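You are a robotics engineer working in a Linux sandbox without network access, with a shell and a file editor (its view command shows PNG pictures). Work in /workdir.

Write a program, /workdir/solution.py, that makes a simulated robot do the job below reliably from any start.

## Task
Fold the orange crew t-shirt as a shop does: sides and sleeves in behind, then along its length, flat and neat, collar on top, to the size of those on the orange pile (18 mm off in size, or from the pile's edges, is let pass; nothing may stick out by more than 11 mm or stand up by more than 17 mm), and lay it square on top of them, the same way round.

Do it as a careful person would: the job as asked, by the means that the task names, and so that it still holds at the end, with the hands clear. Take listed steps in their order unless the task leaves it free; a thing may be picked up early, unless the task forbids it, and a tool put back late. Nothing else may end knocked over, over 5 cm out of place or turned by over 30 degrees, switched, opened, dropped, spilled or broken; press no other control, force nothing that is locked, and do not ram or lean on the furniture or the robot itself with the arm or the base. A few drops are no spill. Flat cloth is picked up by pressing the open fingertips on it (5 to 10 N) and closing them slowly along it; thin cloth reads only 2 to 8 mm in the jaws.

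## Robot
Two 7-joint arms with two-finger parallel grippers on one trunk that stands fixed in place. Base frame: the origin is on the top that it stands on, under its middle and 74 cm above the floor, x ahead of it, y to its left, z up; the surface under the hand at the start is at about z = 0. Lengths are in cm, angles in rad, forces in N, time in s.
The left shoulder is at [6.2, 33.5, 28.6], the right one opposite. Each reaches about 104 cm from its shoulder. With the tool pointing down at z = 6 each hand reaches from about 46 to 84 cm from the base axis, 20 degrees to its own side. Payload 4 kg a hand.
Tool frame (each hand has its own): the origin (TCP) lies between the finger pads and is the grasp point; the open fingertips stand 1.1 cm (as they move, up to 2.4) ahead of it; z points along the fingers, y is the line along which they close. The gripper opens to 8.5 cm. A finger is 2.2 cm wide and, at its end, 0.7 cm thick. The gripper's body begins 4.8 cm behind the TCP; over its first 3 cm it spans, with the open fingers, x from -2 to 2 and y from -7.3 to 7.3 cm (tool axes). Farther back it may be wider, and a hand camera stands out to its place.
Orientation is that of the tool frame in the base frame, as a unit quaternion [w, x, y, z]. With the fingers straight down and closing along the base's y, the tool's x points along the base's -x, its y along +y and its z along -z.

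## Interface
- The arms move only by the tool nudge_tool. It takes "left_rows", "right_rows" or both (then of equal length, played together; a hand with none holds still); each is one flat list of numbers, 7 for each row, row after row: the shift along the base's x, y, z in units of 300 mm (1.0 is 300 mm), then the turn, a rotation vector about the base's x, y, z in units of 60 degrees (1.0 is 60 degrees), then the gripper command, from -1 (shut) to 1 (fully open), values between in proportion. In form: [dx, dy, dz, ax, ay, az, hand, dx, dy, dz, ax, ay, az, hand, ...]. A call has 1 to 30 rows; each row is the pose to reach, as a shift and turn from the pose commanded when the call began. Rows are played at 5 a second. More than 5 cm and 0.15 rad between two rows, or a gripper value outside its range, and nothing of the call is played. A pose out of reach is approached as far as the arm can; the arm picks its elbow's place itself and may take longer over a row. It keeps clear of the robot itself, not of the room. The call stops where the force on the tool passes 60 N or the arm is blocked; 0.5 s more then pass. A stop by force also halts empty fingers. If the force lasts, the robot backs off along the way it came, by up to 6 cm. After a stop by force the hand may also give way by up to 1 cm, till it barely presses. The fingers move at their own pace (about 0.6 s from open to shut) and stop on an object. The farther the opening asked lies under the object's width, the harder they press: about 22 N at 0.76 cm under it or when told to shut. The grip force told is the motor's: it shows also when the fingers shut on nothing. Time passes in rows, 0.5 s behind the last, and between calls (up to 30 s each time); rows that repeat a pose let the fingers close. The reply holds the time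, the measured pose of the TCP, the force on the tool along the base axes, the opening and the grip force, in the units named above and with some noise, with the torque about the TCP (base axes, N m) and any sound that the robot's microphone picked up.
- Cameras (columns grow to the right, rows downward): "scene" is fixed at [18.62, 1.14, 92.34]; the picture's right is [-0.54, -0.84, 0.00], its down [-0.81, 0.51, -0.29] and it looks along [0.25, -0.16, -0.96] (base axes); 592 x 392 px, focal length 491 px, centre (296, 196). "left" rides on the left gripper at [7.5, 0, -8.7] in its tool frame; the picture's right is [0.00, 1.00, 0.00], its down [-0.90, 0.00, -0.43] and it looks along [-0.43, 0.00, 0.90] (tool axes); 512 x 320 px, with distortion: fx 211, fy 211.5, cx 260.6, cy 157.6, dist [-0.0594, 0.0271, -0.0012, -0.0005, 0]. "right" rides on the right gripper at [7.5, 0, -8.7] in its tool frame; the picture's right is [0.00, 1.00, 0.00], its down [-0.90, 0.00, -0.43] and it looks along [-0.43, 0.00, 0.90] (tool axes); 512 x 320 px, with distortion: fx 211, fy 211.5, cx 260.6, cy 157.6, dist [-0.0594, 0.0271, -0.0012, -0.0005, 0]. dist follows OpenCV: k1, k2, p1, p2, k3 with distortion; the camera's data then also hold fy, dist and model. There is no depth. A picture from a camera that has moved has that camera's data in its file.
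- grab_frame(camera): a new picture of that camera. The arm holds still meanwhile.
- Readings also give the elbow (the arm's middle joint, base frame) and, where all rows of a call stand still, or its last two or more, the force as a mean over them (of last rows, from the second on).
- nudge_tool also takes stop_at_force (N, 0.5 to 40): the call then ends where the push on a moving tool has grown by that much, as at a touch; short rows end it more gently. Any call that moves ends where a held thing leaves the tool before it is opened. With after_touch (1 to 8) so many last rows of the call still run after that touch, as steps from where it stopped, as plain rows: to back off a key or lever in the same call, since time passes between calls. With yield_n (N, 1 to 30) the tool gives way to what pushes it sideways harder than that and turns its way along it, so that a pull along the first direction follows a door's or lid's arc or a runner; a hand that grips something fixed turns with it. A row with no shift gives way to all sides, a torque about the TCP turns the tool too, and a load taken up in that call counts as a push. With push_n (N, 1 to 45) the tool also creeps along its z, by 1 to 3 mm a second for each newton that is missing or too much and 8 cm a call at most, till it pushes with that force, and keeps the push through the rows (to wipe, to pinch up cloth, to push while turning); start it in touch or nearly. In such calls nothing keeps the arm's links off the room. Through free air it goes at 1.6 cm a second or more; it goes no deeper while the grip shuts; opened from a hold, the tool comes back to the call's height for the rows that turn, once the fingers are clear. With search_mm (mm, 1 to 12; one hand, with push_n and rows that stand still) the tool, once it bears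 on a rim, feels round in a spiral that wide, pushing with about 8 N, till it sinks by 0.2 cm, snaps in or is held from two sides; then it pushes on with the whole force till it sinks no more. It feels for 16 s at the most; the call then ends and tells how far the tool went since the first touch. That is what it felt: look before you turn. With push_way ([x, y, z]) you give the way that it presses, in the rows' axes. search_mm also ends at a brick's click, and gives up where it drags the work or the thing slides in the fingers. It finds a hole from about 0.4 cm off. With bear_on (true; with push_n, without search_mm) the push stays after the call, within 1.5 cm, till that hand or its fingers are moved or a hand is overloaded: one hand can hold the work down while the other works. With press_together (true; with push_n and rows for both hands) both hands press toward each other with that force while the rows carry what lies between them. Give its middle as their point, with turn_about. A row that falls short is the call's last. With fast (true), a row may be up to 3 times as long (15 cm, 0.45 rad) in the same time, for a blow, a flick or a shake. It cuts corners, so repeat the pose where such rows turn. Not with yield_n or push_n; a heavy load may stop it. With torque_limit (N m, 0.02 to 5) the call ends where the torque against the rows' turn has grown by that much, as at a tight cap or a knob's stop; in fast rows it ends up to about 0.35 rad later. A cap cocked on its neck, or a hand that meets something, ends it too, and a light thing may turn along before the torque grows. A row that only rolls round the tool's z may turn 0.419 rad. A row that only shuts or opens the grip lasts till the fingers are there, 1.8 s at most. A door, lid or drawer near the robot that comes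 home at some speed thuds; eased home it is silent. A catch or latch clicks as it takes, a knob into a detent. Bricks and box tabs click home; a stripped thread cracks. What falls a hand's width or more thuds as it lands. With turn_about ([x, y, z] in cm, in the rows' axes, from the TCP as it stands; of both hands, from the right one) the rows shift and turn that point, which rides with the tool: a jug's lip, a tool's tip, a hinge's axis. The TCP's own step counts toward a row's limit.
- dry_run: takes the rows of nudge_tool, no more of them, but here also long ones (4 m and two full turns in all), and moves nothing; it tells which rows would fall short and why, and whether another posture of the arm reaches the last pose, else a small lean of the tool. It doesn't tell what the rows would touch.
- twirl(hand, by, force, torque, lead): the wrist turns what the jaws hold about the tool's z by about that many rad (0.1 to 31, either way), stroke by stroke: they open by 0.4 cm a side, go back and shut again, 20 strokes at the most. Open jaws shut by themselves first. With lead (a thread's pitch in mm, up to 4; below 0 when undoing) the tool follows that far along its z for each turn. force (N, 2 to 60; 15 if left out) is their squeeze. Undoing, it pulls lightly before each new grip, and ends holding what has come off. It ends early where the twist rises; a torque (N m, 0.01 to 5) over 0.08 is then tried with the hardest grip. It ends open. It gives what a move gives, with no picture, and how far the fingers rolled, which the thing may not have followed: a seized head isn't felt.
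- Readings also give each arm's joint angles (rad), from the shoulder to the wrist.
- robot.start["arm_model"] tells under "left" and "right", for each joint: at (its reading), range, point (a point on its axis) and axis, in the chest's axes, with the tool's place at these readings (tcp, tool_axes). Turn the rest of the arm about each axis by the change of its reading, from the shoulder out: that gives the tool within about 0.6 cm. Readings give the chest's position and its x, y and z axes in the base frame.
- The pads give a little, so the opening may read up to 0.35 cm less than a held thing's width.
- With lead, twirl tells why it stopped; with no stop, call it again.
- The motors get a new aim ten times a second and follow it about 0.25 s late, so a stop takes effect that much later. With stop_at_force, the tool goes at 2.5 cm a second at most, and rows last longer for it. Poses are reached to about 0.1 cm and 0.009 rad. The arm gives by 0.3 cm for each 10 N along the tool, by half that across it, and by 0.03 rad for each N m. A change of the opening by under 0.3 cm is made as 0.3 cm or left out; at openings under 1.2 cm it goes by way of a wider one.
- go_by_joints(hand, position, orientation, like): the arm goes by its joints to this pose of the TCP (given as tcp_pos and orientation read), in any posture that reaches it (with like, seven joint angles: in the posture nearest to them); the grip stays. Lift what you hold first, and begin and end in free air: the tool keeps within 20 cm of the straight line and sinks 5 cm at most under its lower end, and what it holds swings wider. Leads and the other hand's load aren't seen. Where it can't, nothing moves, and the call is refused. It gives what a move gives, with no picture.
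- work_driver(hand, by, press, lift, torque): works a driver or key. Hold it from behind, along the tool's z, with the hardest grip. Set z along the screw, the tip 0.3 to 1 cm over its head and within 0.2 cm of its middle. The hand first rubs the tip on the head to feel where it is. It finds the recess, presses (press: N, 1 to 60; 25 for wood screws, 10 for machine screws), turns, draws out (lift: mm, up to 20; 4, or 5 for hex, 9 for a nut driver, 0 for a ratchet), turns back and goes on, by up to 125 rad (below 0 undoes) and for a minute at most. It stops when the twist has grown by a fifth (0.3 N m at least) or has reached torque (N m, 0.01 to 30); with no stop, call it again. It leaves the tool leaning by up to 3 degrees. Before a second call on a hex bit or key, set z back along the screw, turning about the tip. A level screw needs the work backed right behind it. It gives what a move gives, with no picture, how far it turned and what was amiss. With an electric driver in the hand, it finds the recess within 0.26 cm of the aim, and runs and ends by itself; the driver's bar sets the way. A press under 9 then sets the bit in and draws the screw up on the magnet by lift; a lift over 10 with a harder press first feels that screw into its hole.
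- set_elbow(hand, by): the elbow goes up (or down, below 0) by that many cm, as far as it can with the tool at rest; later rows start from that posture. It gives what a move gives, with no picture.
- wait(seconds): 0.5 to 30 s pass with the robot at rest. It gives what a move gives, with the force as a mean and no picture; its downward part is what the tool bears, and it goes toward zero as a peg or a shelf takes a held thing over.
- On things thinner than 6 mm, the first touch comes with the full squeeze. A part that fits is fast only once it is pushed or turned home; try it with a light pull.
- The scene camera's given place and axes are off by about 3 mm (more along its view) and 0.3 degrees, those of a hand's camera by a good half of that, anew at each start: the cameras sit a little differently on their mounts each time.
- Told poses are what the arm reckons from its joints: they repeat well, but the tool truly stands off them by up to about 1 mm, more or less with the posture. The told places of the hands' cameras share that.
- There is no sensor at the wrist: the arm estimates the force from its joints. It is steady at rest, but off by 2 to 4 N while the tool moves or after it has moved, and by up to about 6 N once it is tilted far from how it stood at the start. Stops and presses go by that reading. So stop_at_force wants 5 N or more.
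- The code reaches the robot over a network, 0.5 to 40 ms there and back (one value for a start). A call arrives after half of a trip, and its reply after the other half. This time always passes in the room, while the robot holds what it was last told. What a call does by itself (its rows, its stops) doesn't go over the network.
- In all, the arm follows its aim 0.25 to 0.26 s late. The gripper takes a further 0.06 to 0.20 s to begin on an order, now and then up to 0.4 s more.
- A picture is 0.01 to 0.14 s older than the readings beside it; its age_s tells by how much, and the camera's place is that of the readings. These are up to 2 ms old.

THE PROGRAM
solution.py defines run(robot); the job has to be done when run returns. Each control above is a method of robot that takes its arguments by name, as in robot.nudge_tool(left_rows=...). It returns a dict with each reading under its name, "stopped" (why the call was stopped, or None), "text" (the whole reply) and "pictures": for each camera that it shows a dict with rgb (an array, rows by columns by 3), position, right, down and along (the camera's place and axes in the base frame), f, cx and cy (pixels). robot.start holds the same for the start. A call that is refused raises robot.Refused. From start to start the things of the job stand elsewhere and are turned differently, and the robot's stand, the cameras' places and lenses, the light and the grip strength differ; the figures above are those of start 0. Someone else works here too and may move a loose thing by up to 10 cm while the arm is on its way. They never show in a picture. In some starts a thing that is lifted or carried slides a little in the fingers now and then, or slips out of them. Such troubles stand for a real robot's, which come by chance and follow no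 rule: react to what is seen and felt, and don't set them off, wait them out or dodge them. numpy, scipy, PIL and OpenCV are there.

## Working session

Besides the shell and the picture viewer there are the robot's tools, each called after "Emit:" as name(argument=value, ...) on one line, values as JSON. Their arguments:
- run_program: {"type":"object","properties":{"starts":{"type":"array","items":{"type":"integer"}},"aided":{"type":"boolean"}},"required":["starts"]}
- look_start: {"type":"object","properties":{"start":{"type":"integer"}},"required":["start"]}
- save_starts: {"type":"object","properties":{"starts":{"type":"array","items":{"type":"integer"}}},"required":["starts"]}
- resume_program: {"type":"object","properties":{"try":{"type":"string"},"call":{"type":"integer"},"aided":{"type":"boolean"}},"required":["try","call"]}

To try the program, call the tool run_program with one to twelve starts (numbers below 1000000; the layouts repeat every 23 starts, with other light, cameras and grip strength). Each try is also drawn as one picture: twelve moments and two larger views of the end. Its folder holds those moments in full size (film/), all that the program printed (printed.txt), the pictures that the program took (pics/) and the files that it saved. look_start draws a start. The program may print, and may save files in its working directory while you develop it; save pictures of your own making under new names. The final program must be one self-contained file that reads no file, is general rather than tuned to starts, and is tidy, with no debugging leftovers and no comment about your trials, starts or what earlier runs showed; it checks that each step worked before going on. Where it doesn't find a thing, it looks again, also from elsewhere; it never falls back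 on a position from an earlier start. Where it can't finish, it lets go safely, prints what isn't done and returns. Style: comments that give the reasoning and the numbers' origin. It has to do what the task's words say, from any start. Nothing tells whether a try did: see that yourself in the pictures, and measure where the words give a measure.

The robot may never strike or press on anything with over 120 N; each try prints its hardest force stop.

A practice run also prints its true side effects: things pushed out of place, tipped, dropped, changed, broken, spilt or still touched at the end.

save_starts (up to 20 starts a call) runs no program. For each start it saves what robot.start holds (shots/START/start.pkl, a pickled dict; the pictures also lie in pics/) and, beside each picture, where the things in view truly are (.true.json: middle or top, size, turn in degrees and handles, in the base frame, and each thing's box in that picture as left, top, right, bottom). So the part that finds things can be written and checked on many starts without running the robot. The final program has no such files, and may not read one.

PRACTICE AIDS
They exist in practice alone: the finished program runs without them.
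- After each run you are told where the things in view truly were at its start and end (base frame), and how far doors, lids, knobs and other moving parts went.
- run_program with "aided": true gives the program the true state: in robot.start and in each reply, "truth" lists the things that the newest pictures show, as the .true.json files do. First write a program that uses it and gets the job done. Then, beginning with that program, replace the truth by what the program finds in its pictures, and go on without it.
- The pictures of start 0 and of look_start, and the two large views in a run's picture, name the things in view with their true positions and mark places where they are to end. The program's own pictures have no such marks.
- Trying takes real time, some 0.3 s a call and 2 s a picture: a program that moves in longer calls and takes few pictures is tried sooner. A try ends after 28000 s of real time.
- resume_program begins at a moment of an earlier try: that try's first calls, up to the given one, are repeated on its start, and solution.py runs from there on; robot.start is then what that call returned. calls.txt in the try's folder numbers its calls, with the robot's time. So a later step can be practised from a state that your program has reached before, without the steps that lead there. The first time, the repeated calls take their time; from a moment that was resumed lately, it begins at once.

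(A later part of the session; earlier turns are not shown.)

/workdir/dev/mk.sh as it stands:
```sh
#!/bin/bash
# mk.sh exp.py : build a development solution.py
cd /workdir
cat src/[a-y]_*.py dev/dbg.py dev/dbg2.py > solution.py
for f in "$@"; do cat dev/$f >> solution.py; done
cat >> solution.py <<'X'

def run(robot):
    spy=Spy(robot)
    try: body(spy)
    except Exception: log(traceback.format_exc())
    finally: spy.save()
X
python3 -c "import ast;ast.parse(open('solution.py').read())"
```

```bash
cd /workdir; cat src/g_job.py; cat dev/exp4.py dev/dbg.py dev/dbg2.py dev/setup.py
```

```text
# ------------------------------------------------------------------- the job

SWINGS = (0, 35, -35)           # a corner can be pinched from several sides

# The side folds. The first is the line that the hands hold; a fold's bend takes up
# cloth, so that line lies 1.1 cm farther out than the edge that it makes.
FOLD = HALF_WIDTH + 1.1
SHOULDER = np.array([np.interp(FOLD, (5.6, 14.5), (47.7, 43.3)), FOLD])
FOLD_HANDS = np.array([(SHOULDER[0] - 2.2, HALF_WIDTH - 1.4), (1.8, HALF_WIDTH - 1.4)])
TURN_BACK = 22.3                # the fingertips' height at the turn that makes the second

# The last fold: where the hands hold, and their way as (toward the hem, height, trail).
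TUCK_GRIP = 6.7
TUCK = ((0, 6, 0), (9, 15, 0), (18, 22, 0), (28, 17, 0), (39, 7, 0), (42, 4.2, 15), (46, 5.7, 15), (46, 14, 0))


def side_folds(begin):
    """The stops (as in Lay) that fold both sides in. Held by the first fold's line, the
    shirt hangs with that side dropped behind it. Its far side is drawn onto the top,
    front down; then the hands turn back and lay the body over it, front up."""
    z, b = TURN_BACK + fingertip(0.0), 0 * begin + TURN_BACK - 1
    return [(begin, 42, 0), (b - 10, z + 1.6, 0), (b, z, 0), (b - 4, z - 1.4, 0), (0.4 * b, 0.55 * z, 10), (0 * b, 3.6, 20)]


def fold_holds():
    """Holds on the first fold's line, at the shoulder and the hem, in the shirt's frame."""
    return [Hold(point, out, 1.8, 4.0, (0, 1), (0, 20, -20))
            for point, out in ((SHOULDER - (0.4, 0), (1, 0)), ((0.0, FOLD), (-1, 0)))]


def side_holds():
    """Holds on the sleeve's tip and the hem's corner of the +v side."""
    return [Hold(TIP, unit((-0.3, 1)), swings=SWINGS), Hold(HEM, unit((-1, 1)), swings=SWINGS)]


def mirrored(frames):
    return Frame(frames.origin, frames.first, -frames.second)


class Job(Hands):
    """The steps from the heap to the pile."""

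    # The bench and the pile

    def survey(self):
        """Map the bench and find the pile. Returns where the shirt seems to be."""
        rig, bench = self.rig, self.bench
        spheres = {h: rig.spheres(h)[0] for h in HANDS}
        pictures = [Picture(data, camera, spheres) for camera, data in rig.robot.start["pictures"].items()]
        bench.find_edge(pictures)
        bench.learn(pictures)
        rig.raise_elbows()
        # The middle of the strip that both hands work on, then to its left and right.
        middle = np.array([40.0, 0.0])
        middle -= bench.normal * short(bench.depth(middle), 22)
        for shift in (15, 45, -20):
            place = middle + bench.along * min(shift, rig.walls[1][1] - middle @ bench.along - 25)
            new = self.pictures_of(place, bench.along, 58, 20)
            bench.find_edge(new)
            pictures += new
            view = TopView(pictures, bench, np.array([35.0, 15.0]), np.array([75.0, 105.0]), 3.0, cell=0.5)
            if self.measure_pile(find_slab(view)[0].centre):
                view = TopView(pictures, bench, np.array([35.0, 15.0]), np.array([75.0, 105.0]), 1.5, bench.pile.box(1.5), 0.5)
                try:
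                    return Cloth(view, bench).centre
                except Trouble:
                    return middle
        raise Trouble("the pile was not found")

    def measure_pile(self, near):
        """Look at the pile from close above; at first also from aside, for its height."""
        bench = self.bench
        top = 4.0 if bench.pile is None else bench.pile.top
        for _ in range(2):
            above = self.picture_of(near, 42)
            slab, likeness = find_slab(TopView([above], bench, near, 32, top - 1), near, 15)
            if likeness > 0.7 and norm(slab.centre - near) < 6:
                break
            near = slab.centre
        if likeness < 0.7:
            return False
        if bench.pile is None:
            aside = self.picture_of(slab.centre, 42, offset=-16 * self.rig.arms[above.camera].outward(slab.centre))
            height, agreement = print_height([above, aside], slab)
            top = height + 0.6 if agreement > 0.8 else top      # the print lies in a slight hollow
        # A folded shirt is widest about 1.7 cm under its top.
        view = TopView([above], bench, slab.centre, 22, top - 1.7)
        slab = fit_slab(view, find_slab(view, slab.centre, 4)[0])
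        bench.pile = Slab(slab.centre, slab.along, slab.size, top)
        self.note("pile", slab.centre, bearing(slab.along), slab.size, top, likeness)
        return True

    def see_shirt(self, centre, long_way=None, height=58.0, name=""):
        """Find the whole shirt, looking first at `centre`."""
        bench = self.bench
        long_way = bench.along if long_way is None else long_way
        pictures, cloth = [], None
        elsewhere = iter((35, -35, 70, -70))
        while len(pictures) < 12:
            pictures += self.pictures_of(centre, long_way, height)
            under = TopView(pictures[-2:], bench, bench.pile.centre, 16, bench.pile.top - 1.7, cell=0.5)
            u, v = np.moveaxis(bench.pile.local(under.grid.xy), -1, 0)
            plain = (bench.pile.distance(under.grid.xy) < -2.5) & ((u < -3) | (np.abs(v) > 7))
            if (plain & under.known & ~under.cloth).sum() * under.grid.cell ** 2 > 15:
                self.measure_pile(bench.pile.centre)        # bare top shows there: it was moved
            try:
                cloth = Cloth(TopView(pictures, bench, centre, 55, 0.5, bench.pile.box(1.5)), bench)
            except Trouble:
                centre = centre + bench.along * next(elsewhere, 0)
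                continue
            if (cloth.unseen < 4 and norm(cloth.centre - centre) < 20) or len(pictures) >= 6:
                break
            if len(pictures) >= 4:
                pictures.append(self.rig.picture("scene"))
            centre, long_way = cloth.centre, turned(long_way, 0 if len(pictures) < 4 else 60)
        if cloth is None:
            raise Trouble("the shirt was not found")
        self.show(cloth, name)
        return cloth

    def show(self, *what):
        pass

    # Where to work

    def tuck_price(self, strips):
        """A rough price for the last fold, for shirts that lie in these frames."""
        rig, prices = self.rig, []
        for hands in (HANDS, HANDS[::-1]):
            prices.append(0.0)
            for ahead, z in ((0, 2), (18, 22), (44, 4)):
                places = {h: strips.world((LENGTH / 2 - ahead, v)) for h, v in zip(hands, (TUCK_GRIP, -TUCK_GRIP))}
                prices[-1] += sum(rig.reach(h, xy, None, z, limit=24.0) for h, xy in places.items()) / 2 + rig.tangle(places) / 3
        covered = along_rim(STRIP * [1.44, 1] - (21, 0), 8.0)
        return np.min(prices, 0) + short(self.bench.room(strips.world(covered)).min(-1), 2.0) / 2

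    def plan_lays(self):
        """Price the four kinds of lay, the last first: each must leave the shirt where
        the hands can go on with it."""
        rig, bench, home = self.rig, self.bench, self.home()

        def lying(frames, outline):
            xy = frames.world(spread_over(outline))
            return bench.cramp(xy) + (norm(xy.mean(-2) - home) / 45) ** 2

        def folded(frames):
            strips = shirt_in(frames, *FOLD_HANDS)
            here = self.tuck_price(strips)
            # Where there is no room for the last fold, the shirt can be slid first.
            turn = np.round(bearing(strips.first) / 10).astype(int) % 36
            least = np.full(36, 9.0)
            np.minimum.at(least, turn, here)
            slid = (least + turn_price(1.3 * wrap(Lay.TURNS[:, None] - Lay.TURNS))).min(1)[turn] + 0.7 + here / 20
            return lying(strips, STRIP) / 2 + short(bench.room(strips.world(along_rim(STRIP, 8.0))), 2.5).max(1) / 2 + np.minimum(here, slid)

        def opened(frames):
            shirt = shirt_in(frames, TIP, HEM)
            return (lying(shirt, OUTLINE) / 2 + bench.cramp(shirt.world(spread_over(STRIP)))
                    + self.pinch_price(mirrored(shirt), *fold_holds()) + self.fold.onward(shirt) / 2)

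        half = DIAGONAL / 2 - 1

        def halved(frames):
            pairs = [(Hold((side * 8, 34), (0, 1), swings=SWINGS), Hold((side * half, 1), (side, 0), swings=SWINGS)) for side in (1, -1)]
            return (lying(frames, np.array([(half, 0), (14, 33), (-14, 33), (-half, 0)]))
                    + sum(np.minimum(self.pinch_price(frames, *pair), 3.0) for pair in pairs) / 2)

        def long(frames):
            ends = (Hold((0, 54), (0, 1), swings=SWINGS), Hold((0, -1), (0, -1), swings=SWINGS))
            onward = [self.diagonal.onward(Frame(frames.origin, frames.second * a, frames.first * b)) for a in (1, -1) for b in (1, -1)]
            return (lying(frames, np.array([(0, 0), (8, 15), (8, 42), (0, 55), (-8, 42), (-8, 15)]))
                    + self.pinch_price(frames, *ends) + np.min(onward, 0))

        self.fold = Lay(rig, bench, norm(np.subtract(*FOLD_HANDS)), side_folds, ((-6, 0), (-1, 0.3)), folded)
        self.side = Lay(rig, bench, norm(TIP - HEM) - 4, drawn_out(50), ((56, 0), (48, 0.2), (42, 0.5)), opened, 8.0)
        self.diagonal = Lay(rig, bench, DIAGONAL - 6, drawn_out(34), ((40, 0), (33, 0.2), (26, 0.6)), halved)
        self.lane = Lay(rig, bench, 0, drawn_out(56), ((58, 0), (50, 0.4)), long)

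    # Spreading the shirt

    def corner(self, cloth, merit):
        """A hold at the edge point with the most merit, sharp corners preferred."""
        merit = merit - 12 * cloth.share - 3 * short(self.bench.room(cloth.rim + cloth.out * 2), 1.5)
        merit -= short(1.5, np.minimum(*(self.rig.reach(h, cloth.rim) for h in HANDS))) * 5
        k = merit.argmax()
        return Hold(cloth.rim[k], cloth.out[k], swings=SWINGS)

    def lay_lane(self, hold):
        """Hung by one point, the shirt's lowest point is a corner: a sleeve's tip or
        the hem's. Lay it out long, so that this corner is the far end."""
        return self.lay([hold], self.lane)

    def lay_diagonal(self, holds):
        """Hung by a hem corner and the opposite sleeve, the shirt falls into two
        halves; the other sleeve's tip hangs lowest, 35 cm, nearer to the hem corner."""
        return self.lay(holds, self.diagonal)

    def lay_side(self, holds, planned):
        """Hung by a sleeve and the hem corner under it, the shirt falls open."""
        return shirt_in(self.lay(holds, self.side, planned), TIP, HEM)

    # Folding

    def plan_sides(self, cloth, shirt):
        """The holds and the lay for folding both sides in, holding the shirt's +v side."""
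        holds = [hold.placed(cloth.fit(shirt, hold.point)) for hold in fold_holds()]
        extra = np.where(self.fold.frames.handedness() == shirt.handedness(), np.inf, 0.0)
        return holds, self.plan_lay(holds, self.fold, extra)

    def fold_sides(self, holds, planned):
        return shirt_in(self.lay(holds, self.fold, planned), *FOLD_HANDS)

    def plan_tuck(self, strip, length=LENGTH):
        """The holds, the hands and the plan for the last fold. The hands lean apart to
        pass each other."""
        middle = length / 2 - 0.4
        holds = [Hold((middle, side * TUCK_GRIP), (1, 0), 0.0, 7.0, (1, 0), splays=[(0, -lean * side) for lean in (-8, 4, 16, 26)])
                 for side in (1, -1)]
        paths = [[(at(strip.world(hold.point - (ahead, 0)), z), 0, strip.first * trail) for ahead, z, trail in TUCK] for hold in holds]
        holds = [hold.placed(strip) for hold in holds]
        return holds, *self.plan_carry(holds, paths)

    def tuck_cost(self, strip):
        try:
            return self.plan_tuck(strip)[2].cost / 2
        except Trouble:
            return 9.0

    def tuck(self, strip, length):
        """Fold along the length: lifted by its middle line just until the hem comes
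        free, and carried on toward the hem, the shirt lies down with the hem's half
        under the collar's. Lifted higher, the sleeves would swing out."""
        holds, hands, plan = self.plan_tuck(strip, length)
        self.note("tuck", hands, strip.origin, round(bearing(strip.first)), plan.cost, plan)
        self.pinch(plan, dict(zip(hands, holds)), check=False)
        self.rig.move(*(plan.leg(k) for k in range(2, len(TUCK))))
        self.check_grip(hands)
        self.let_go([plan.leg(len(TUCK)), plan.leg(len(TUCK) + 1)])
        return strip.world((length / 2 - 31, 0))
def body(robot):
    j=Job(robot); c=j.survey(); log('walls',[round(o) for n,o in j.rig.walls])
    cloth=j.see_shirt(c,name='heap'); j.plan_lays(); j.note('planned',0)
    f=j.lay_lane(j.corner(cloth,.3*norm(cloth.rim-cloth.centre)))
    for k in range(2):
        cloth=j.see_shirt(f.world((0,27)),f.second,name='lane')
        far=j.corner(cloth,norm(cloth.rim-f.origin)); near=j.corner(cloth,norm(cloth.rim-far.point)); log('LEN',norm(far.point-near.point))
        if k==1 or norm(far.point-near.point)>54: break
        f=j.lay_lane(far)
    f=j.lay_diagonal([far,near])
    cloth=j.see_shirt(f.world((0,14)),f.first,name='diag')
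    tip=j.corner(cloth,cloth.rim@f.second); sg=np.sign(f.local(tip.point)[0]); hem=j.corner(cloth,sg*cloth.rim@f.first)
    log('SIDE',tip.point,hem.point,norm(tip.point-hem.point))
    same=np.sign(left_of(tip.point-hem.point)@(cloth.centre-hem.point))
    s=j.lay_side([tip,hem],j.plan_lay([tip,hem],j.side,.8*(j.side.frames.handedness()!=(same if cloth.print_area>15 else -same))))
    for k in range(3):
        cloth=j.see_shirt(s.world((24,0)),name='side'); s=cloth.fit()
        m=[[cloth.misfit(cloth.fit(t,p),p,r) for p,r in((SHOULDER,12),(HEM,12),(TIP,9))] for t in(s,mirrored(s))]; log('FIT',s.origin.round(1),round(bearing(s.first)),np.round(np.array(m,float),2).tolist())
        m=np.array(m); up=cloth.print_area>30; opts=[]
        for t,e in zip((s,mirrored(s)),m[:,:2].max(1)):
            if up and e<.7:
                try: H,P=j.plan_sides(cloth,t); opts.append((P[2].cost+2*e,H,P))
                except Trouble as w: log('no',w)
        if opts: break
        if k==2: return
        for t,e in zip((s,mirrored(s)),m[:,1:].max(1)):
            if e<1.5:
                H=[j.corner(cloth,-norm(cloth.rim-h.placed(cloth.fit(t,h.point)).point)) for h in side_holds()]; hd=-t.handedness() if up else t.handedness()
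                try: P=j.plan_lay(H,j.side,3.*(j.side.frames.handedness()!=hd)); opts.append((P[2].cost+e,H,P))
                except Trouble as w: log('no',w)
        if not opts: return
        s=j.lay_side(*min(opts,key=lambda o:o[0])[1:])
    s=j.fold_sides(*min(opts,key=lambda o:o[0])[1:])
    for k in range(3):
        cloth=j.see_shirt(s.world((24,0)),s.first,45,name='strip'); s,length,sides=cloth.strip(); log('WID',round(length,1),np.round(sides[::5],1).tolist(),'print',s.local(cloth.print_middle).round(1))
        stay=float(j.tuck_price(s)+j.tuck_cost(s)); log('STAY',stay,j.tuck_price(s))
        if stay<1.5 or k==2: break
        t=j.slide(s,np.array([(37,0),(11,0)]),along_rim(STRIP,8.),j.tuck_price,j.tuck_cost,stay-.3)
        if t is s: break
        s=t
    c=j.tuck(s,length); j.see_shirt(c,None,45,name='packet'); robot.wait(seconds=.5)
# development helpers, appended to the program's parts
import os, time, pickle, traceback
def log(*a):
    with open('log.txt','a') as f: print(*a,file=f)
def start_no():
    import re
    return int(re.findall(r'start(\d+)',os.getcwd())[-1])
class Spy:
    def __init__(s,robot):
        s.robot=robot; s.start=robot.start; s.Refused=robot.Refused; s.n=0; s.pics=[]; s.tag=''; s.truth={}; s.last=robot.start; s.t0=time.time()
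        s.note(robot.start)
        if 'arm_model' not in s.start:
            log('resumed; keys',list(s.start))
            s.start={**pickle.load(open(f'/workdir/shots/{start_no()%23}/start.pkl','rb')),**s.start}
    def note(s,r):
        for t in r.get('truth',[]) or []:
            if 'crew' in t['name']: s.truth['shirt']=t
            elif 'folded' in t['name'] and t['centre'][2]>2: s.truth['pile']=t
    def __getattr__(s,name):
        f=getattr(s.robot,name)
        def call(**k):
            t=time.time(); s.n+=1
            try: r=f(**k)
            except Exception as e:
                log(f'#{s.n} {name} REFUSED {e}'); raise
            s.note(r)
            if name=='grab_frame':
                s.pics.append((f'#{s.n} {s.tag}',k['camera'],dict(r['pictures'][k['camera']],joints={h:s.last[h+'_joint angles'] for h in HANDS},truth=dict(s.truth))))
                t=s.truth.get('shirt',{})
                log(f'#{s.n} pic[{len(s.pics)-1}] {k["camera"]} {s.tag}',*[t.get(x) for x in('own_corners','neck','lies_open','top_z')])
            elif 'time' in r:
                s.last=r
                hs=[h for h in HANDS if h+'_rows' in k or k.get('hand')==h] or HANDS
                log(f'#{s.n} {name[:5]} {s.tag} t={r["time"]} real={time.time()-t:.0f}',*[f"{h[0]}:{np.round(r[h+'_tcp_pos'],1).tolist()} F{r[h+'_wrist_force']} o{r[h+'_opening']}" for h in hs],(r['stopped'] or '')[:110])
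            return r
        return call
    def save(s):
        pickle.dump(s.pics,open('pics.pkl','wb')); log('END real',round(time.time()-s.t0),'sim',s.last['time'])
_shown=[0]
def show(grid,rgb,name,marks=(),lines=(),box=None):
    im=np.ascontiguousarray(rgb[::-1,::-1].astype('u1')); k=2 if grid.cell>=.2 and im.shape[0]<400 else 1
    im=cv2.resize(im,None,fx=k,fy=k,interpolation=cv2.INTER_CUBIC)
    def px(p):
        i=(np.asarray(p)[:2]-grid.low)/grid.cell
        return int((grid.shape[1]-.5-i[1])*k),int((grid.shape[0]-.5-i[0])*k)
    for j,l in enumerate(lines): cv2.polylines(im,[np.array([px(p) for p in l])],True,[(0,255,0),(0,255,255),(255,0,255)][j%3],1)
    for j,p in enumerate(marks):
        cv2.circle(im,px(p),3,(0,0,255),-1); cv2.putText(im,str(j),px(p),0,.45,(255,255,255),1)
    _shown[0]+=1
    cv2.imwrite(f'top_{_shown[0]:02d}_{name}.png',im[:,:,::-1])
def variant():
    import fcntl
    with open('/workdir/dev/queue.txt','r+') as f:
        fcntl.flock(f,fcntl.LOCK_EX); L=f.read().split(); f.seek(0); f.truncate(); f.write(' '.join(L[1:]))
    log('variant',L[:1]); return L[0] if L else 'a'
def plan_pic(self,plan,name,poly=None):
    b=self.bench; k=2; g=b.grid; im=np.stack([(b.depth(g.xy)>0)*(90+90*(b.clearance>0))]*3,-1).astype('u1'); im=np.ascontiguousarray(cv2.resize(im,None,fx=k,fy=k)[::-1,::-1])
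    px=lambda p:(int((g.shape[1]-.5-(p[1]-g.low[1]))*k),int((g.shape[0]-.5-(p[0]-g.low[0]))*k))
    cv2.fillPoly(im,[np.array([px(p) for p in b.pile.corners()])],(60,120,200))
    if poly is not None: cv2.polylines(im,[np.array([px(p) for p in poly])],True,(0,0,0),1)
    for h,P in plan.poses.items():
        c=(255,0,0) if h=='left' else (0,0,255); cv2.polylines(im,[np.array([px(p) for p,r in P])],False,c,1); cv2.circle(im,px(P[0][0]),4,c,1); cv2.circle(im,px(max(P,key=lambda t:t[0][2])[0]),3,c,-1)
    _shown[0]+=1; cv2.imwrite(f'plan_{_shown[0]:02d}_{name}.png',im[40:-40,30:-30])
def _note(self,*a):
    if isinstance(a[-1],Plan): plan_pic(self,a[-1],a[0],getattr(self,'poly',None)); a=a[:-1]
    log('NOTE',*[np.round(x,1).tolist() if isinstance(x,(np.ndarray,float)) and np.size(x)>1 else (round(float(x),2) if isinstance(x,float) else x) for x in a],'cpu',round(time.process_time()))
_states=[]
def mosaic(view):
    P=view.grid.points(view.z); rgb=np.zeros((*view.grid.shape,3)); ws=np.zeros(view.grid.shape)+1e-30
    for p in view.pictures:
        seen,c=p.sample(P,p.rgb); w=seen*(unit(p.eye-P)[...,2]/norm(p.eye-P)*50)**12; rgb+=c*w[...,None]; ws+=w
    return rgb/ws[...,None]
def _show(self,cloth,name,lines=(),marks=None):
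    v=cloth.view; t=self.rig.robot.truth.get('shirt'); b=self.bench
    c=np.clip(((cloth.centre-v.grid.low)/v.grid.cell).astype(int),0,None); n=int((40 if cloth.area>620 or 'lane' in name else 22)/v.grid.cell); lo=np.maximum(c-n,0); rgb=mosaic(v)[lo[0]:c[0]+n,lo[1]:c[1]+n]
    g=Grid(v.grid.low+lo*v.grid.cell,v.grid.low+(lo+rgb.shape[:2])*v.grid.cell-1e-6,v.grid.cell)
    k=v.grid.read(np.arange(v.known.size).reshape(v.known.shape).astype('f4'),cloth.rim,0).astype(int)
    full=mosaic(v); full.reshape(-1,3)[k]=(0,255,0); rgb=full[lo[0]:c[0]+n,lo[1]:c[1]+n]
    show(g,rgb,name,(t['own_corners']+[t['neck']] if t else []) if marks is None else marks,[None][:0]+list(lines))
    log('SEE',name,'area',round(cloth.area),'print',round(cloth.print_area),'unseen',cloth.unseen,'centre',np.round(cloth.centre,1))
    spy=self.rig.robot; ids=[[i for i,(_,_,d) in enumerate(spy.pics) if d['rgb'] is p.rgb] for p in v.pictures]
    _states.append(dict(name=name,pics=[i[0] for i in ids if i],centre=(v.grid.xy[0,0]+v.grid.xy[-1,-1])/2,pile=b.pile.__dict__,normal=b.normal,offset=b.offset,clearance=b.clearance,walls=self.rig.walls,colours=dict(b.colours),truth=t,call=spy.n))
    pickle.dump(_states,open('states.pkl','wb')); pickle.dump(spy.pics,open('pics.pkl','wb'))
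Job.note=_note; Job.show=_show
def why(g,ways):
    out=[];T={}
    for h,W in ways.items():
        arm=g.arms[h]; best=None
        for price,poses,note in W:
            for sw in SWIVELS:
                q=arm.postures(poses[0][0][None],poses[0][1][None],np.array([sw])); row=[]
                for k,(p,r) in enumerate(poses):
                    p0,r0=poses[max(k-1,0)]; w=(0,'')
                    for f in(.25,.5,.75,1):
                        goal=p0+(p-p0)*f; q=arm.follow(q,goal[None],(Rotation.from_rotvec(turn_between(r0,r)*f).as_matrix()@r0)[None],3); s=arm.spheres(q)
                        m=np.minimum(q-arm.low,arm.high-q)[0]; wl=g.walls; g.walls=[]; a=g.strain(h,q,s)[0]; g.walls=wl; b=g.strain(h,q,s)[0]-a; j=(short(m,.2)/.15).max()**2
                        c={'j%d'%m.argmin():j,'wall':b,'near':a-j,'miss':3*short(.3,norm(arm.forward(q)[0][0]-goal))}; kk=max(c,key=c.get); w=max(w,(sum(c.values()),kk))
                    row.append(w)
                if best is None or max(row)[0]<max(best)[0]: best=row; P=poses
        out.append(h+' '+' '.join(f'{k}:{v:.1f}{n}@{np.round(P[k][0]).tolist()}' for k,(v,n) in enumerate(best) if v>.7) if best else h+' noway')
    return ' | '.join(out)
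_choose=Rig.choose
def _ch(self,prices,build,*a,**k):
    try: return _choose(self,prices,build,*a,**k)
    except Trouble:
        for i in np.argsort(prices)[[0,3,12,40] if len(prices)>40 else [0]]: log('WHY',round(float(prices[i]),2),why(self,build(i)))
        raise
Rig.choose=_ch
def resumed(robot):
    import sys; sys.path.insert(0,'/workdir/dev'); from sim import LAY
    j=Job(robot); g,b=j.rig,j.bench; a,d,end,px,py,pa,hx,hy=LAY[start_no()%23]; b.normal=heading(a); b.along=left_of(b.normal); b.offset=d
    g.walls=[(-b.normal,80-d),(b.along,end),(-b.along,70)]; taken=np.zeros(b.grid.shape,bool)
    for n,o in g.walls: taken|=b.grid.xy@n>o
    for f in (*b.columns,(0,0)): taken|=norm(b.grid.xy-f)<6
    b.clearance=b.grid.depth(~taken); b.pile=Slab((px,py),heading(pa),(23.7,21.5),4.1); b.learn=lambda p:None
    g.grip={h:g.opening(h) if g.opening(h)>1 else 0. for h in HANDS}
    return j
def corners(j): return np.array(j.rig.robot.truth['shirt']['own_corners'])[:,:2]
```

```bash
cd /workdir; cat dev/sim.py dev/hooks.py dev/mock.py dev/t14.py dev/exp2.py; cat dev/tt.py dev/plans.py dev/films.py
```

```text
# sim.py layouts : run solution.py on the kinematic mock with drawn pictures
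import sys,os,time; sys.path.insert(0,'/workdir/dev')
from mock import Mock
import numpy as np,cv2,json
from scipy.spatial.transform import Rotation
LAY={0:(0,59,63,31.6,28.5,23,42,-2),1:(0,53.5,58,32,29,-30,33,-17),2:(-45,38.4,119,68.1,52.4,-54,52,32),3:(0,48.6,63,31.2,30,5,27,-8),4:(-45,38.4,82,46.7,35,-27,20,-4),5:(-45,38.4,119,75,51,-36,55,28),6:(0,48.6,48,29,21,6,27,-27),7:(-45,38.4,107,70.7,48.5,-40,42,21),8:(0,38.6,123,15,86,6,17,58),9:(-45,33.4,98,51.9,40.8,-71,36,14),10:(-45,43.5,108,69.5,47.1,-12,38,12),11:(-45,33.4,106,53,46,-28,41,15),12:(-45,43.5,113,72,53,-50,48,19),13:(-45,33.4,115,60,53.3,-52,52,23),14:(0,58.6,104,35.8,67.7,17,40,40),15:(-45,38.4,102,54.4,37.1,-66,37,11),16:(-45,33.4,117,67.7,53.9,-37,47,30),17:(-45,33.4,117,72,58,-36,56,38),18:(0,53.6,48,24.3,13.8,1,31,-23),19:(0,53.6,68,34.4,38.7,-23,32,3),20:(-45,38.4,112,66.6,41.2,-19,47,24),21:(-45,38.4,83,43.6,28.3,-71,27,0),22:(-45,38.4,112,67.5,50.9,-30,46,12)}
class Sim(Mock):
    def __init__(s,ns,L):
        super().__init__(ns,L,Sim.draw); a,s.d,s.end,px,py,pa,hx,hy=LAY[L]; H=ns['heading']; s.n=H(a); s.pile=ns['Slab']((px,py),H(pa),(23.7,21.5),4.1)
        s.poly=np.array([hx,hy])+H(np.arange(0,360,40))*np.array([13,9,10,9,11,9,10,8,9])[:,None]; s.slab=None; s.z=0; s.rays={}
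    def set_elbow(s,hand,by):
        p,R=s.A[hand].forward(s.q[hand])[:2]; s.q[hand]=s.A[hand].postures(p,R,np.array([.2])); return s.reply()
    def reply(s):
        r=super().reply()
        for h in s.A: r[h+'_elbow']=s.A[h].forward(s.q[h])[2][0,3].tolist()
        return r
    def draw(s,cam):
        d=dict(s.start['pictures'][cam]); ns=s.ns
        if cam!='scene':
            p,R=(v[0] for v in s.A[cam].forward(s.q[cam])[:2])
            d.update(position=p+R@[7.5,0,-8.7],right=R@[0,1,0],down=R@[-.902,0,-.432],along=R@[-.432,0,.902],dist=[0]*5)
        h,w=d['rgb'].shape[:2]; v,u=np.mgrid[:h,:w]
        ray=((u-d['cx'])/d['f'])[...,None]*d['right']+((v-d['cy'])/d.get('fy',d['f']))[...,None]*d['down']+d['along']; e=np.array(d['position'])
        hit=lambda z:e[:2]+ray[...,:2]*((z-e[2])/np.minimum(ray[...,2],-1e-2))[...,None]
        xy=hit(0); im=np.zeros((h,w,3),'f4'); im[:]=(190,152,108); dep=s.d-xy@s.n
        im[dep<0]=(185,136,93); im[(dep>82)|(xy@ns['left_of'](s.n)>s.end)]=(150,135,125)
        def slab(S,z):
            im[S.distance(hit(z-1.7 if z>3 else .5))<0]=(205,105,58); k=ns['print_pattern'](S.local(hit(z-.6)))[...,None]; im[:]=im*(1-k)+k*np.array([235,215,200])
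        slab(s.pile,4.1)
        if s.poly is not None:
            m=np.zeros((1000,1000),'u1'); cv2.fillPoly(m,[np.round((s.poly[:,::-1]+100)*4).astype('i4')],1); i=np.clip(np.round((hit(.5)+100)*4),0,999).astype(int)
            im[m[i[...,0],i[...,1]]>0]=(205,105,58)
        if s.slab is not None: slab(s.slab,s.slab.top)
        if getattr(s,'marks',None) is not None: k=ns['print_pattern'](s.marks.local(hit(.5)))[...,None]; im[:]=im*(1-k)+k*np.array([235,215,200])
        d['rgb']=im.astype('u1'); return d
def go(L):
    os.makedirs(f'/tmp/mock_start{L}',exist_ok=True); os.chdir(f'/tmp/mock_start{L}'); os.system('rm -f *')
    ns={}; exec(compile(open('/workdir/solution.py').read(),'solution.py','exec'),ns); m=Sim(ns,L); J=ns['Job']
    def hook(name,f):
        if not hasattr(J,name): return
        old=getattr(J,name)
        def new(self,*a,**k):
            r=old(self,*a,**k); f(r,self); return r
        setattr(J,name,new)
    exec(open('/workdir/dev/hooks.py').read(),{**ns,'hook':hook,'m':m})
    t=time.time(); ns['run'](m)
    L_=open('log.txt').readlines(); pat=sys.argv[2].split(',') if len(sys.argv)>2 else ['NOTE lay']
    return f'== {L} {time.time()-t:.0f}s\n'+''.join(l[:220].rstrip()+'\n' for l in L_ if any(p in l for p in pat))+(''.join(L_[-3:-2]) if any('Traceback' in l for l in L_) else '')
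if __name__=='__main__':
    from multiprocessing import Pool
    Ls=range(23) if sys.argv[1]=='all' else [int(x) for x in sys.argv[1].split(',')]
    with Pool(2) as p:
        for r in p.imap(go,Ls): print(r,end='',flush=True)
def put(f,poly,up=True): m.poly=f.world(poly); m.marks=Frame(f.world((36.4,0)),-f.first,f.second) if up else None
def lane(f,j): put(f,[(0,-1),(7,15),(7,40),(0,56),(-7,40),(-7,15)],0)
def diag(f,j): put(f,[(28,0),(10*np.random.choice([1,-1]),34),(-28,0)],0)
def side(f,j): put(f,OUTLINE)
def fold(f,j): put(f,STRIP)
def slide(f,j):
    if m.slab is None: put(f,STRIP)
    else: m.slab=Slab(f.origin,f.first,(24.4,21.3),2.5)
def tuck(c,j): m.slab=Slab(c,m.marks.first,(24.4,21.3),2.5); m.poly=m.marks=None
def pull(f,j): m.slab=Slab(m.pile.centre,m.pile.along,(24.4,21.3),6.5)
hook('lay_lane',lane); hook('lay_diagonal',diag); hook('lay_side',side); hook('fold_sides',fold); hook('slide',slide); hook('tuck',tuck); hook('pull',pull)
# kinematic stand-in for the robot, to catch coding errors before a real try
import pickle,sys,os,numpy as np
from scipy.spatial.transform import Rotation
class Mock:
    class Refused(Exception): pass
    def __init__(s,ns,start=0,render=None):
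        import json
        s.start=pickle.load(open(f'/workdir/shots/{start}/start.pkl','rb')); s.ns=ns; s.render=render
        s.start['truth']=sum([json.load(open(f'/workdir/shots/{start}/pics/000_{c}.true.json'))['things'] for c in('scene','left','right')],[])
        s.A={h:ns['Arm'](s.start,h) for h in('left','right')}; s.q={h:np.array([s.start[h+'_joint angles']]) for h in s.A}; s.w={h:8.5 for h in s.A}; s.t=0
    def reply(s):
        r={'time':round(s.t,1),'stopped':None,'text':''}
        for h in s.A:
            p,R=(v[0] for v in s.A[h].forward(s.q[h])[:2]); x,y,z,w=Rotation.from_matrix(R).as_quat()
            r.update({h+'_tcp_pos':p.tolist(),h+'_orientation':[w,x,y,z],h+'_joint angles':s.q[h][0].tolist(),h+'_opening':max(s.w[h],.4),h+'_wrist_force':[0,0,0],h+'_finger_force':20})
        return r
    def nudge_tool(s,left_rows=None,right_rows=None,**k):
        for h,rows in(('left',left_rows),('right',right_rows)):
            if rows is None: continue
            rows=np.reshape(rows,(-1,7)); assert len(rows)<=30
            p,R=(v[0] for v in s.A[h].forward(s.q[h])[:2])
            for row in rows:
                s.q[h]=s.A[h].follow(s.q[h],(p+row[:3]*30)[None],(Rotation.from_rotvec(row[3:6]*np.pi/3).as_matrix()@R)[None],4); s.w[h]=(row[6]+1)*4.25
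            n=len(rows)
        s.t+=n*.2+.5
        return s.reply()
    def go_by_joints(s,hand,position,orientation,like):
        s.t+=1+2.2*np.abs(s.q[hand]-like).max(); s.q[hand]=np.array([like]); return s.reply()
    def wait(s,seconds): s.t+=seconds; return s.reply()
    def grab_frame(s,camera):
        return {'pictures':{camera:s.render(s,camera) if s.render else s.start['pictures'][camera]}}
if __name__=='__main__':
    os.makedirs('/tmp/mock_start0',exist_ok=True); os.chdir('/tmp/mock_start0'); open('log.txt','w')
    ns={}; exec(compile(open('/workdir/solution.py').read(),'solution.py','exec'),ns); ns['run'](Mock(ns))
    print(''.join(l[:160].rstrip()+'\n' for l in open('log.txt').readlines()[-14:]))
import sys,os,time; sys.path.insert(0,'/workdir/dev'); from sim import *
os.makedirs('/tmp/mock_start14',exist_ok=True); os.chdir('/tmp/mock_start14')
ns={}; exec(compile(open('/workdir/solution.py').read(),'solution.py','exec'),ns); globals().update({k:v for k,v in ns.items() if k[0]!='_'})
Rig.choose=ns['_choose']
m=Sim(ns,14); j=resumed(Spy(m)); j.bench.offset=200; j.bench.pile=Slab((150,150),(1,0),(20,20),4); j.rig.walls=[]
def row(t):
    out=[]
    for x in(26,34,42,50):
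        r=''
        for y in(36,24,12,0,-12,-24):
            s=Frame(np.array([x,y])-24*heading(t),heading(t),heading(t+90)); p=float(j.tuck_price(s))
            r+=f' {p:3.1f}/{min(2*j.tuck_cost(s),9):3.1f}' if p<3 else '    -   '
        out.append(f'{t} x{x}'+r)
    return '\n'.join(out)
if __name__=='__main__':
    from multiprocessing import Pool
    with Pool(2) as p:
        for r in p.imap(row,[30,50,70,90,110,130]): print(r)
def packet(g,target,name):
    grid,mask=look(g,target,45,name=name)
    o=grid.outline(mask); (cx,cy),(w,h),a=cv2.minAreaRect(o.astype('f4')); log('rect',np.round([cx,cy,w,h,a],1)); log(g.robot.truth['shirt'])
    return np.array([cx,cy]),a,(w+.8,h+.8),o
def trailer(c0,t0,c1,t1,r,L=18.,n=14,k=1.):
    a0,a1=c0-(L-r)*heading(t0),c1-(L-r)*heading(t1); m=norm(a1-a0)*k; s=np.linspace(0,1,n)[:,None]
    B=[a0,a0+heading(t0)*m/3,a1-heading(t1)*m/3,a1]
    a=(1-s)**3*B[0]+3*s*(1-s)**2*B[1]+3*s*s*(1-s)*B[2]+s**3*B[3]; d=unit((1-s)**2*(B[1]-B[0])+2*s*(1-s)*(B[2]-B[1])+s*s*(B[3]-B[2]))
    return a+L*d,d
def pull(g,edge,out,P,D,Z,w=6.5,bite=4.,zend=0.):
    path=[(at(p,z+fingertip(0)),wrap(bearing(d)-bearing(out)),(0,0),left_of(d)) for p,d,z in zip(P,D,Z)]
    plan,legs=job(g,[(edge,out)],[path],w,bite,hands=[('left',)])
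    g.move(*legs); h='left'; p,r=g.aim[h]; d=at(D[-1])
    g.robot.tag='let go'
    p=tcp_for(at(P[-1],zend+.7),r,0)
    g.move({h:(p,),'rows':2},{h:(tcp_for(at(P[-1],zend+.7),r,5)+d*2.5,None,5.),'rows':4},{h:(p+d*4+UP*2,)},{h:(p+d*4+UP*10,None,OPEN)})

def press_move(g,c,yaw,base,shift,turn,force):
    h='left'; pl=[{h:[(at(c,base+10),tool_down(heading(yaw+f))),(at(c,base+2),tool_down(heading(yaw+f))),(at(c+shift,base+2),tool_down(heading(yaw+f+turn)))]} for f in(0,180)]
    i,q,_=g.choose(pl); g.begin(pl[i],q); pp=pl[i][h]; g.robot.tag='press'
    g.move({h:(at(c,1.1+base+2.5),None,OPEN)}); f0=g.force(h)[2]; z=2.5
    while g.force(h)[2]-f0<force and z>.2:
        z-=.6 if z>1.5 else .3; g.move({h:(at(c,1.1+base+z),)})
    g.move({h:(at(c+shift,1.1+base+z),pp[2][1]),'step':.8}); g.move({h:(at(c+shift,base+10),)})
def body(g):
    v=variant(); C=np.array([35.8,67.7]); A=17.
    def heights(P,top=6.):
        d=np.maximum(abs((P-C)@heading(A))-12.2,abs((P-C)@heading(A+90))-10.75)
        return np.interp(d,[5,18],[top,2.])
    if v=='d':
        press_move(g,C-heading(A)*2,A+90,4.1,heading(A)*3,0,3); look1(g,'left',C,5,name='slide')
        press_move(g,C,A,4.1,np.zeros(2),-15,3); look1(g,'left',C,5,name='twist')
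        press_move(g,C,A,4.1,heading(A+90)*3,0,6); look1(g,'left',C,5,name='slide2')
        return
    c,a,size,o=packet(g,[44,-12],'p0'); t=a+90*round((90-a)/90)
    if v=='e':
        press_move(g,c,t+90,0,np.array([-8,15.]),-60,4); c,a,size,o=packet(g,c+[-8,15],'p1'); t=a+90*round((45-a)/90)
        e=heading(t+138); edge=o[np.argmax(o@e)]+e*.4
        P,D=trailer(c,t+138,C,A+138,norm(edge-c)-5.5+2.7); pull(g,edge,e,P,D,heights(P,7),bite=5.5,w=8,zend=4.1)
    look1(g,'left',C,5,name='end')
# tt.py cols size glob... : sheet of top views (cropped about the middle by CROP)
import sys,glob,cv2,numpy as np,os,re
c,W=int(sys.argv[1]),int(sys.argv[2]); k=float(os.environ.get('CROP',1))
key=lambda f:[int(x) for x in re.findall(r'\d+',f)]
fs=sorted({f for g in sys.argv[3:] for f in glob.glob('/workdir/runs/'+g)},key=key); ims=[]
for f in fs:
    a=cv2.imread(f); h,w=a.shape[:2]; a=a[int(h*(1-k)/2):int(h*(1+k)/2),int(w*(1-k)/2):int(w*(1+k)/2)]
    s=W/max(a.shape[:2]); a=cv2.resize(a,None,fx=s,fy=s,interpolation=cv2.INTER_AREA)[:W,:W]; im=np.zeros((W,W,3),'u1'); im[:a.shape[0],:a.shape[1]]=a
    d=f.split('/')[-2]; t=f"{d[:3]}s{d.split('start')[1]}L{key(d)[1]%23} {f.split('/')[-1][:-4].replace('top_','')}"
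    cv2.putText(im,t,(3,13),0,.45,(0,0,0),3); cv2.putText(im,t,(3,13),0,.45,(0,255,255),1); ims.append(im)
while len(ims)%c: ims.append(ims[0]*0)
cv2.imwrite('/workdir/dev/v.png',np.vstack([np.hstack(ims[i:i+c]) for i in range(0,len(ims),c)]))
import sys,glob,cv2,numpy as np
ims=[]
for L in sys.argv[1].split(','):
    for f in sorted(glob.glob(f'/tmp/mock_start{L}/plan_*.png'))[int(sys.argv[3]) if len(sys.argv)>3 else 0:]:
        im=cv2.resize(cv2.imread(f),None,fx=.75,fy=.75,interpolation=cv2.INTER_AREA); cv2.putText(im,L+' '+f.split('_')[-1][:-4],(3,14),0,.5,(0,255,255),1); ims.append(im)
c=int(sys.argv[2])
while len(ims)%c: ims.append(ims[0]*0)
cv2.imwrite('/workdir/dev/v.png',np.vstack([np.hstack(ims[i:i+c]) for i in range(0,len(ims),c)]))
import sys,glob,cv2,numpy as np
rows=[]
for d in sorted(d for g in sys.argv[1:] for d in glob.glob('/workdir/runs/'+g)):
    L=open(d+'/log.txt').readlines(); print(d[-12:],*[l.strip()[:100] for l in L if any(k in l for k in('variant','Trouble','Error'))],[l for l in L if 'pic[' in l][-1].strip()[-150:])
    try: a=cv2.imread(d+'/top_00_film.png'); b=cv2.imread(sorted(glob.glob(d+'/top_*'))[-1]); h,w=b.shape[:2]; b=cv2.resize(b[h//5:-h//5,w//10:-w//10],(400,300))
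    except Exception: continue
    r=np.hstack([a,b]); rows.append(cv2.resize(r,(2000,int(r.shape[0]*2000/r.shape[1])),interpolation=cv2.INTER_AREA))
cv2.imwrite('/workdir/dev/v.png',np.vstack(rows))
```

```bash
cd /workdir; for d in runs/0{07,08,09,10,11,12,13,14}_*; do echo $d $(tail -1 $d/log.txt 2>/dev/null); done | head -40; sed -i 's/Slab((150,150),(1,0)/Slab((150,150),heading(0)/' dev/t14.py; dev/mk.sh setup.py exp4.py; export OMP_NUM_THREADS=1; time timeout 500 python3 dev/t14.py
```

```text
runs/007_start10 clock Sat Dec 26 05:42:53 2026
runs/007_start14 clock Sat Dec 26 05:42:44 2026
runs/007_start2 clock Sat Dec 26 05:42:19 2026
runs/007_start3 clock Sat Dec 26 05:42:50 2026
runs/007_start4 clock Sat Dec 26 05:42:26 2026
runs/007_start5 clock Sat Dec 26 05:42:44 2026
runs/007_start6 clock Sat Dec 26 05:42:28 2026
runs/007_start8 clock Sat Dec 26 05:42:43 2026
runs/008_start0 END real 103 sim 30.9
runs/008_start115 END real 89 sim 29.6
runs/008_start138 END real 122 sim 32.1
runs/008_start161 END real 114 sim 32.8
runs/008_start184 END real 121 sim 31.0
runs/008_start207 END real 117 sim 30.4
runs/008_start23 END real 113 sim 37.5
runs/008_start230 END real 112 sim 36.7
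runs/008_start253 END real 106 sim 29.8
runs/008_start46 END real 123 sim 33.0
runs/008_start69 END real 105 sim 38.4
runs/008_start92 END real 98 sim 28.8
runs/009_start106 END real 323 sim 95.4
runs/009_start129 END real 365 sim 108.7
runs/009_start14 END real 404 sim 109.9
runs/009_start152 END real 401 sim 113.1
runs/009_start175 END real 8 sim 7.3
runs/009_start198 END real 385 sim 108.5
runs/009_start221 END real 341 sim 91.7
runs/009_start37 END real 371 sim 109.8
runs/009_start60 END real 345 sim 101.5
runs/009_start83 END real 350 sim 106.2
runs/010_start198 END real 70 sim 140.3
runs/011_start198 END real 66 sim 175.1
runs/012_start60 END real 105 sim 143.4
runs/013_start60 END real 163 sim 192.5
runs/014_start60 END real 59 sim 230.7
30 x26    -       -    2.6/9.0    -       -       -   
30 x34    -       -       -       -       -       -   
30 x42 2.6/9.0    -       -       -       -       -   
30 x50 1.3/9.0 1.1/9.0 2.2/9.0 3.0/9.0    -       -   
50 x26    -    3.0/9.0    -       -    2.4/9.0    -   
50 x34    -       -       -       -       -       -   
50 x42 1.1/9.0 1.9/9.0 1.1/1.3    -       -       -   
50 x50 0.3/9.0 0.3/1.0 0.4/0.7 2.2/9.0 1.8/9.0    -   
70 x26    -    1.4/9.0    -       -       -       -   
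70 x34 0.7/9.0 0.4/1.9    -       -    2.5/9.0    -   
70 x42 0.4/9.0 0.4/0.9 0.9/9.0 1.3/9.0 2.5/0.8    -   
70 x50 0.6/9.0 0.5/0.7 0.8/0.6 1.2/1.1    -       -   
90 x26 1.5/9.0 0.9/9.0 1.6/9.0 0.6/1.5    -       -   
90 x34 0.6/9.0 0.8/0.7 0.7/0.6 1.0/0.4    -       -   
90 x42 0.7/9.0 0.9/0.3 0.8/0.3 1.9/0.3    -       -   
90 x50 1.5/9.0 1.1/0.4 1.0/0.4 2.6/0.4    -       -   
110 x26 1.6/9.0 1.3/0.3 1.4/0.2 0.5/0.3    -       -   
110 x34 1.0/0.5 0.6/0.2 0.5/0.2 1.9/0.3    -       -   
110 x42 1.1/0.4 0.7/0.2 0.7/0.3    -       -       -   
110 x50 1.1/0.3 0.8/0.3 2.4/0.4    -       -       -   
130 x26 1.5/0.8    -    1.2/0.3 0.3/0.2    -       -   
130 x34 0.7/0.3 0.4/0.4 0.3/0.3 1.9/0.2    -       -   
130 x42 0.7/0.4 0.5/0.4 1.2/0.3    -       -       -   
130 x50 0.8/0.5 1.6/0.4    -       -       -       -   
real	0m13.900s
user	0m24.079s
sys	0m0.122s
```

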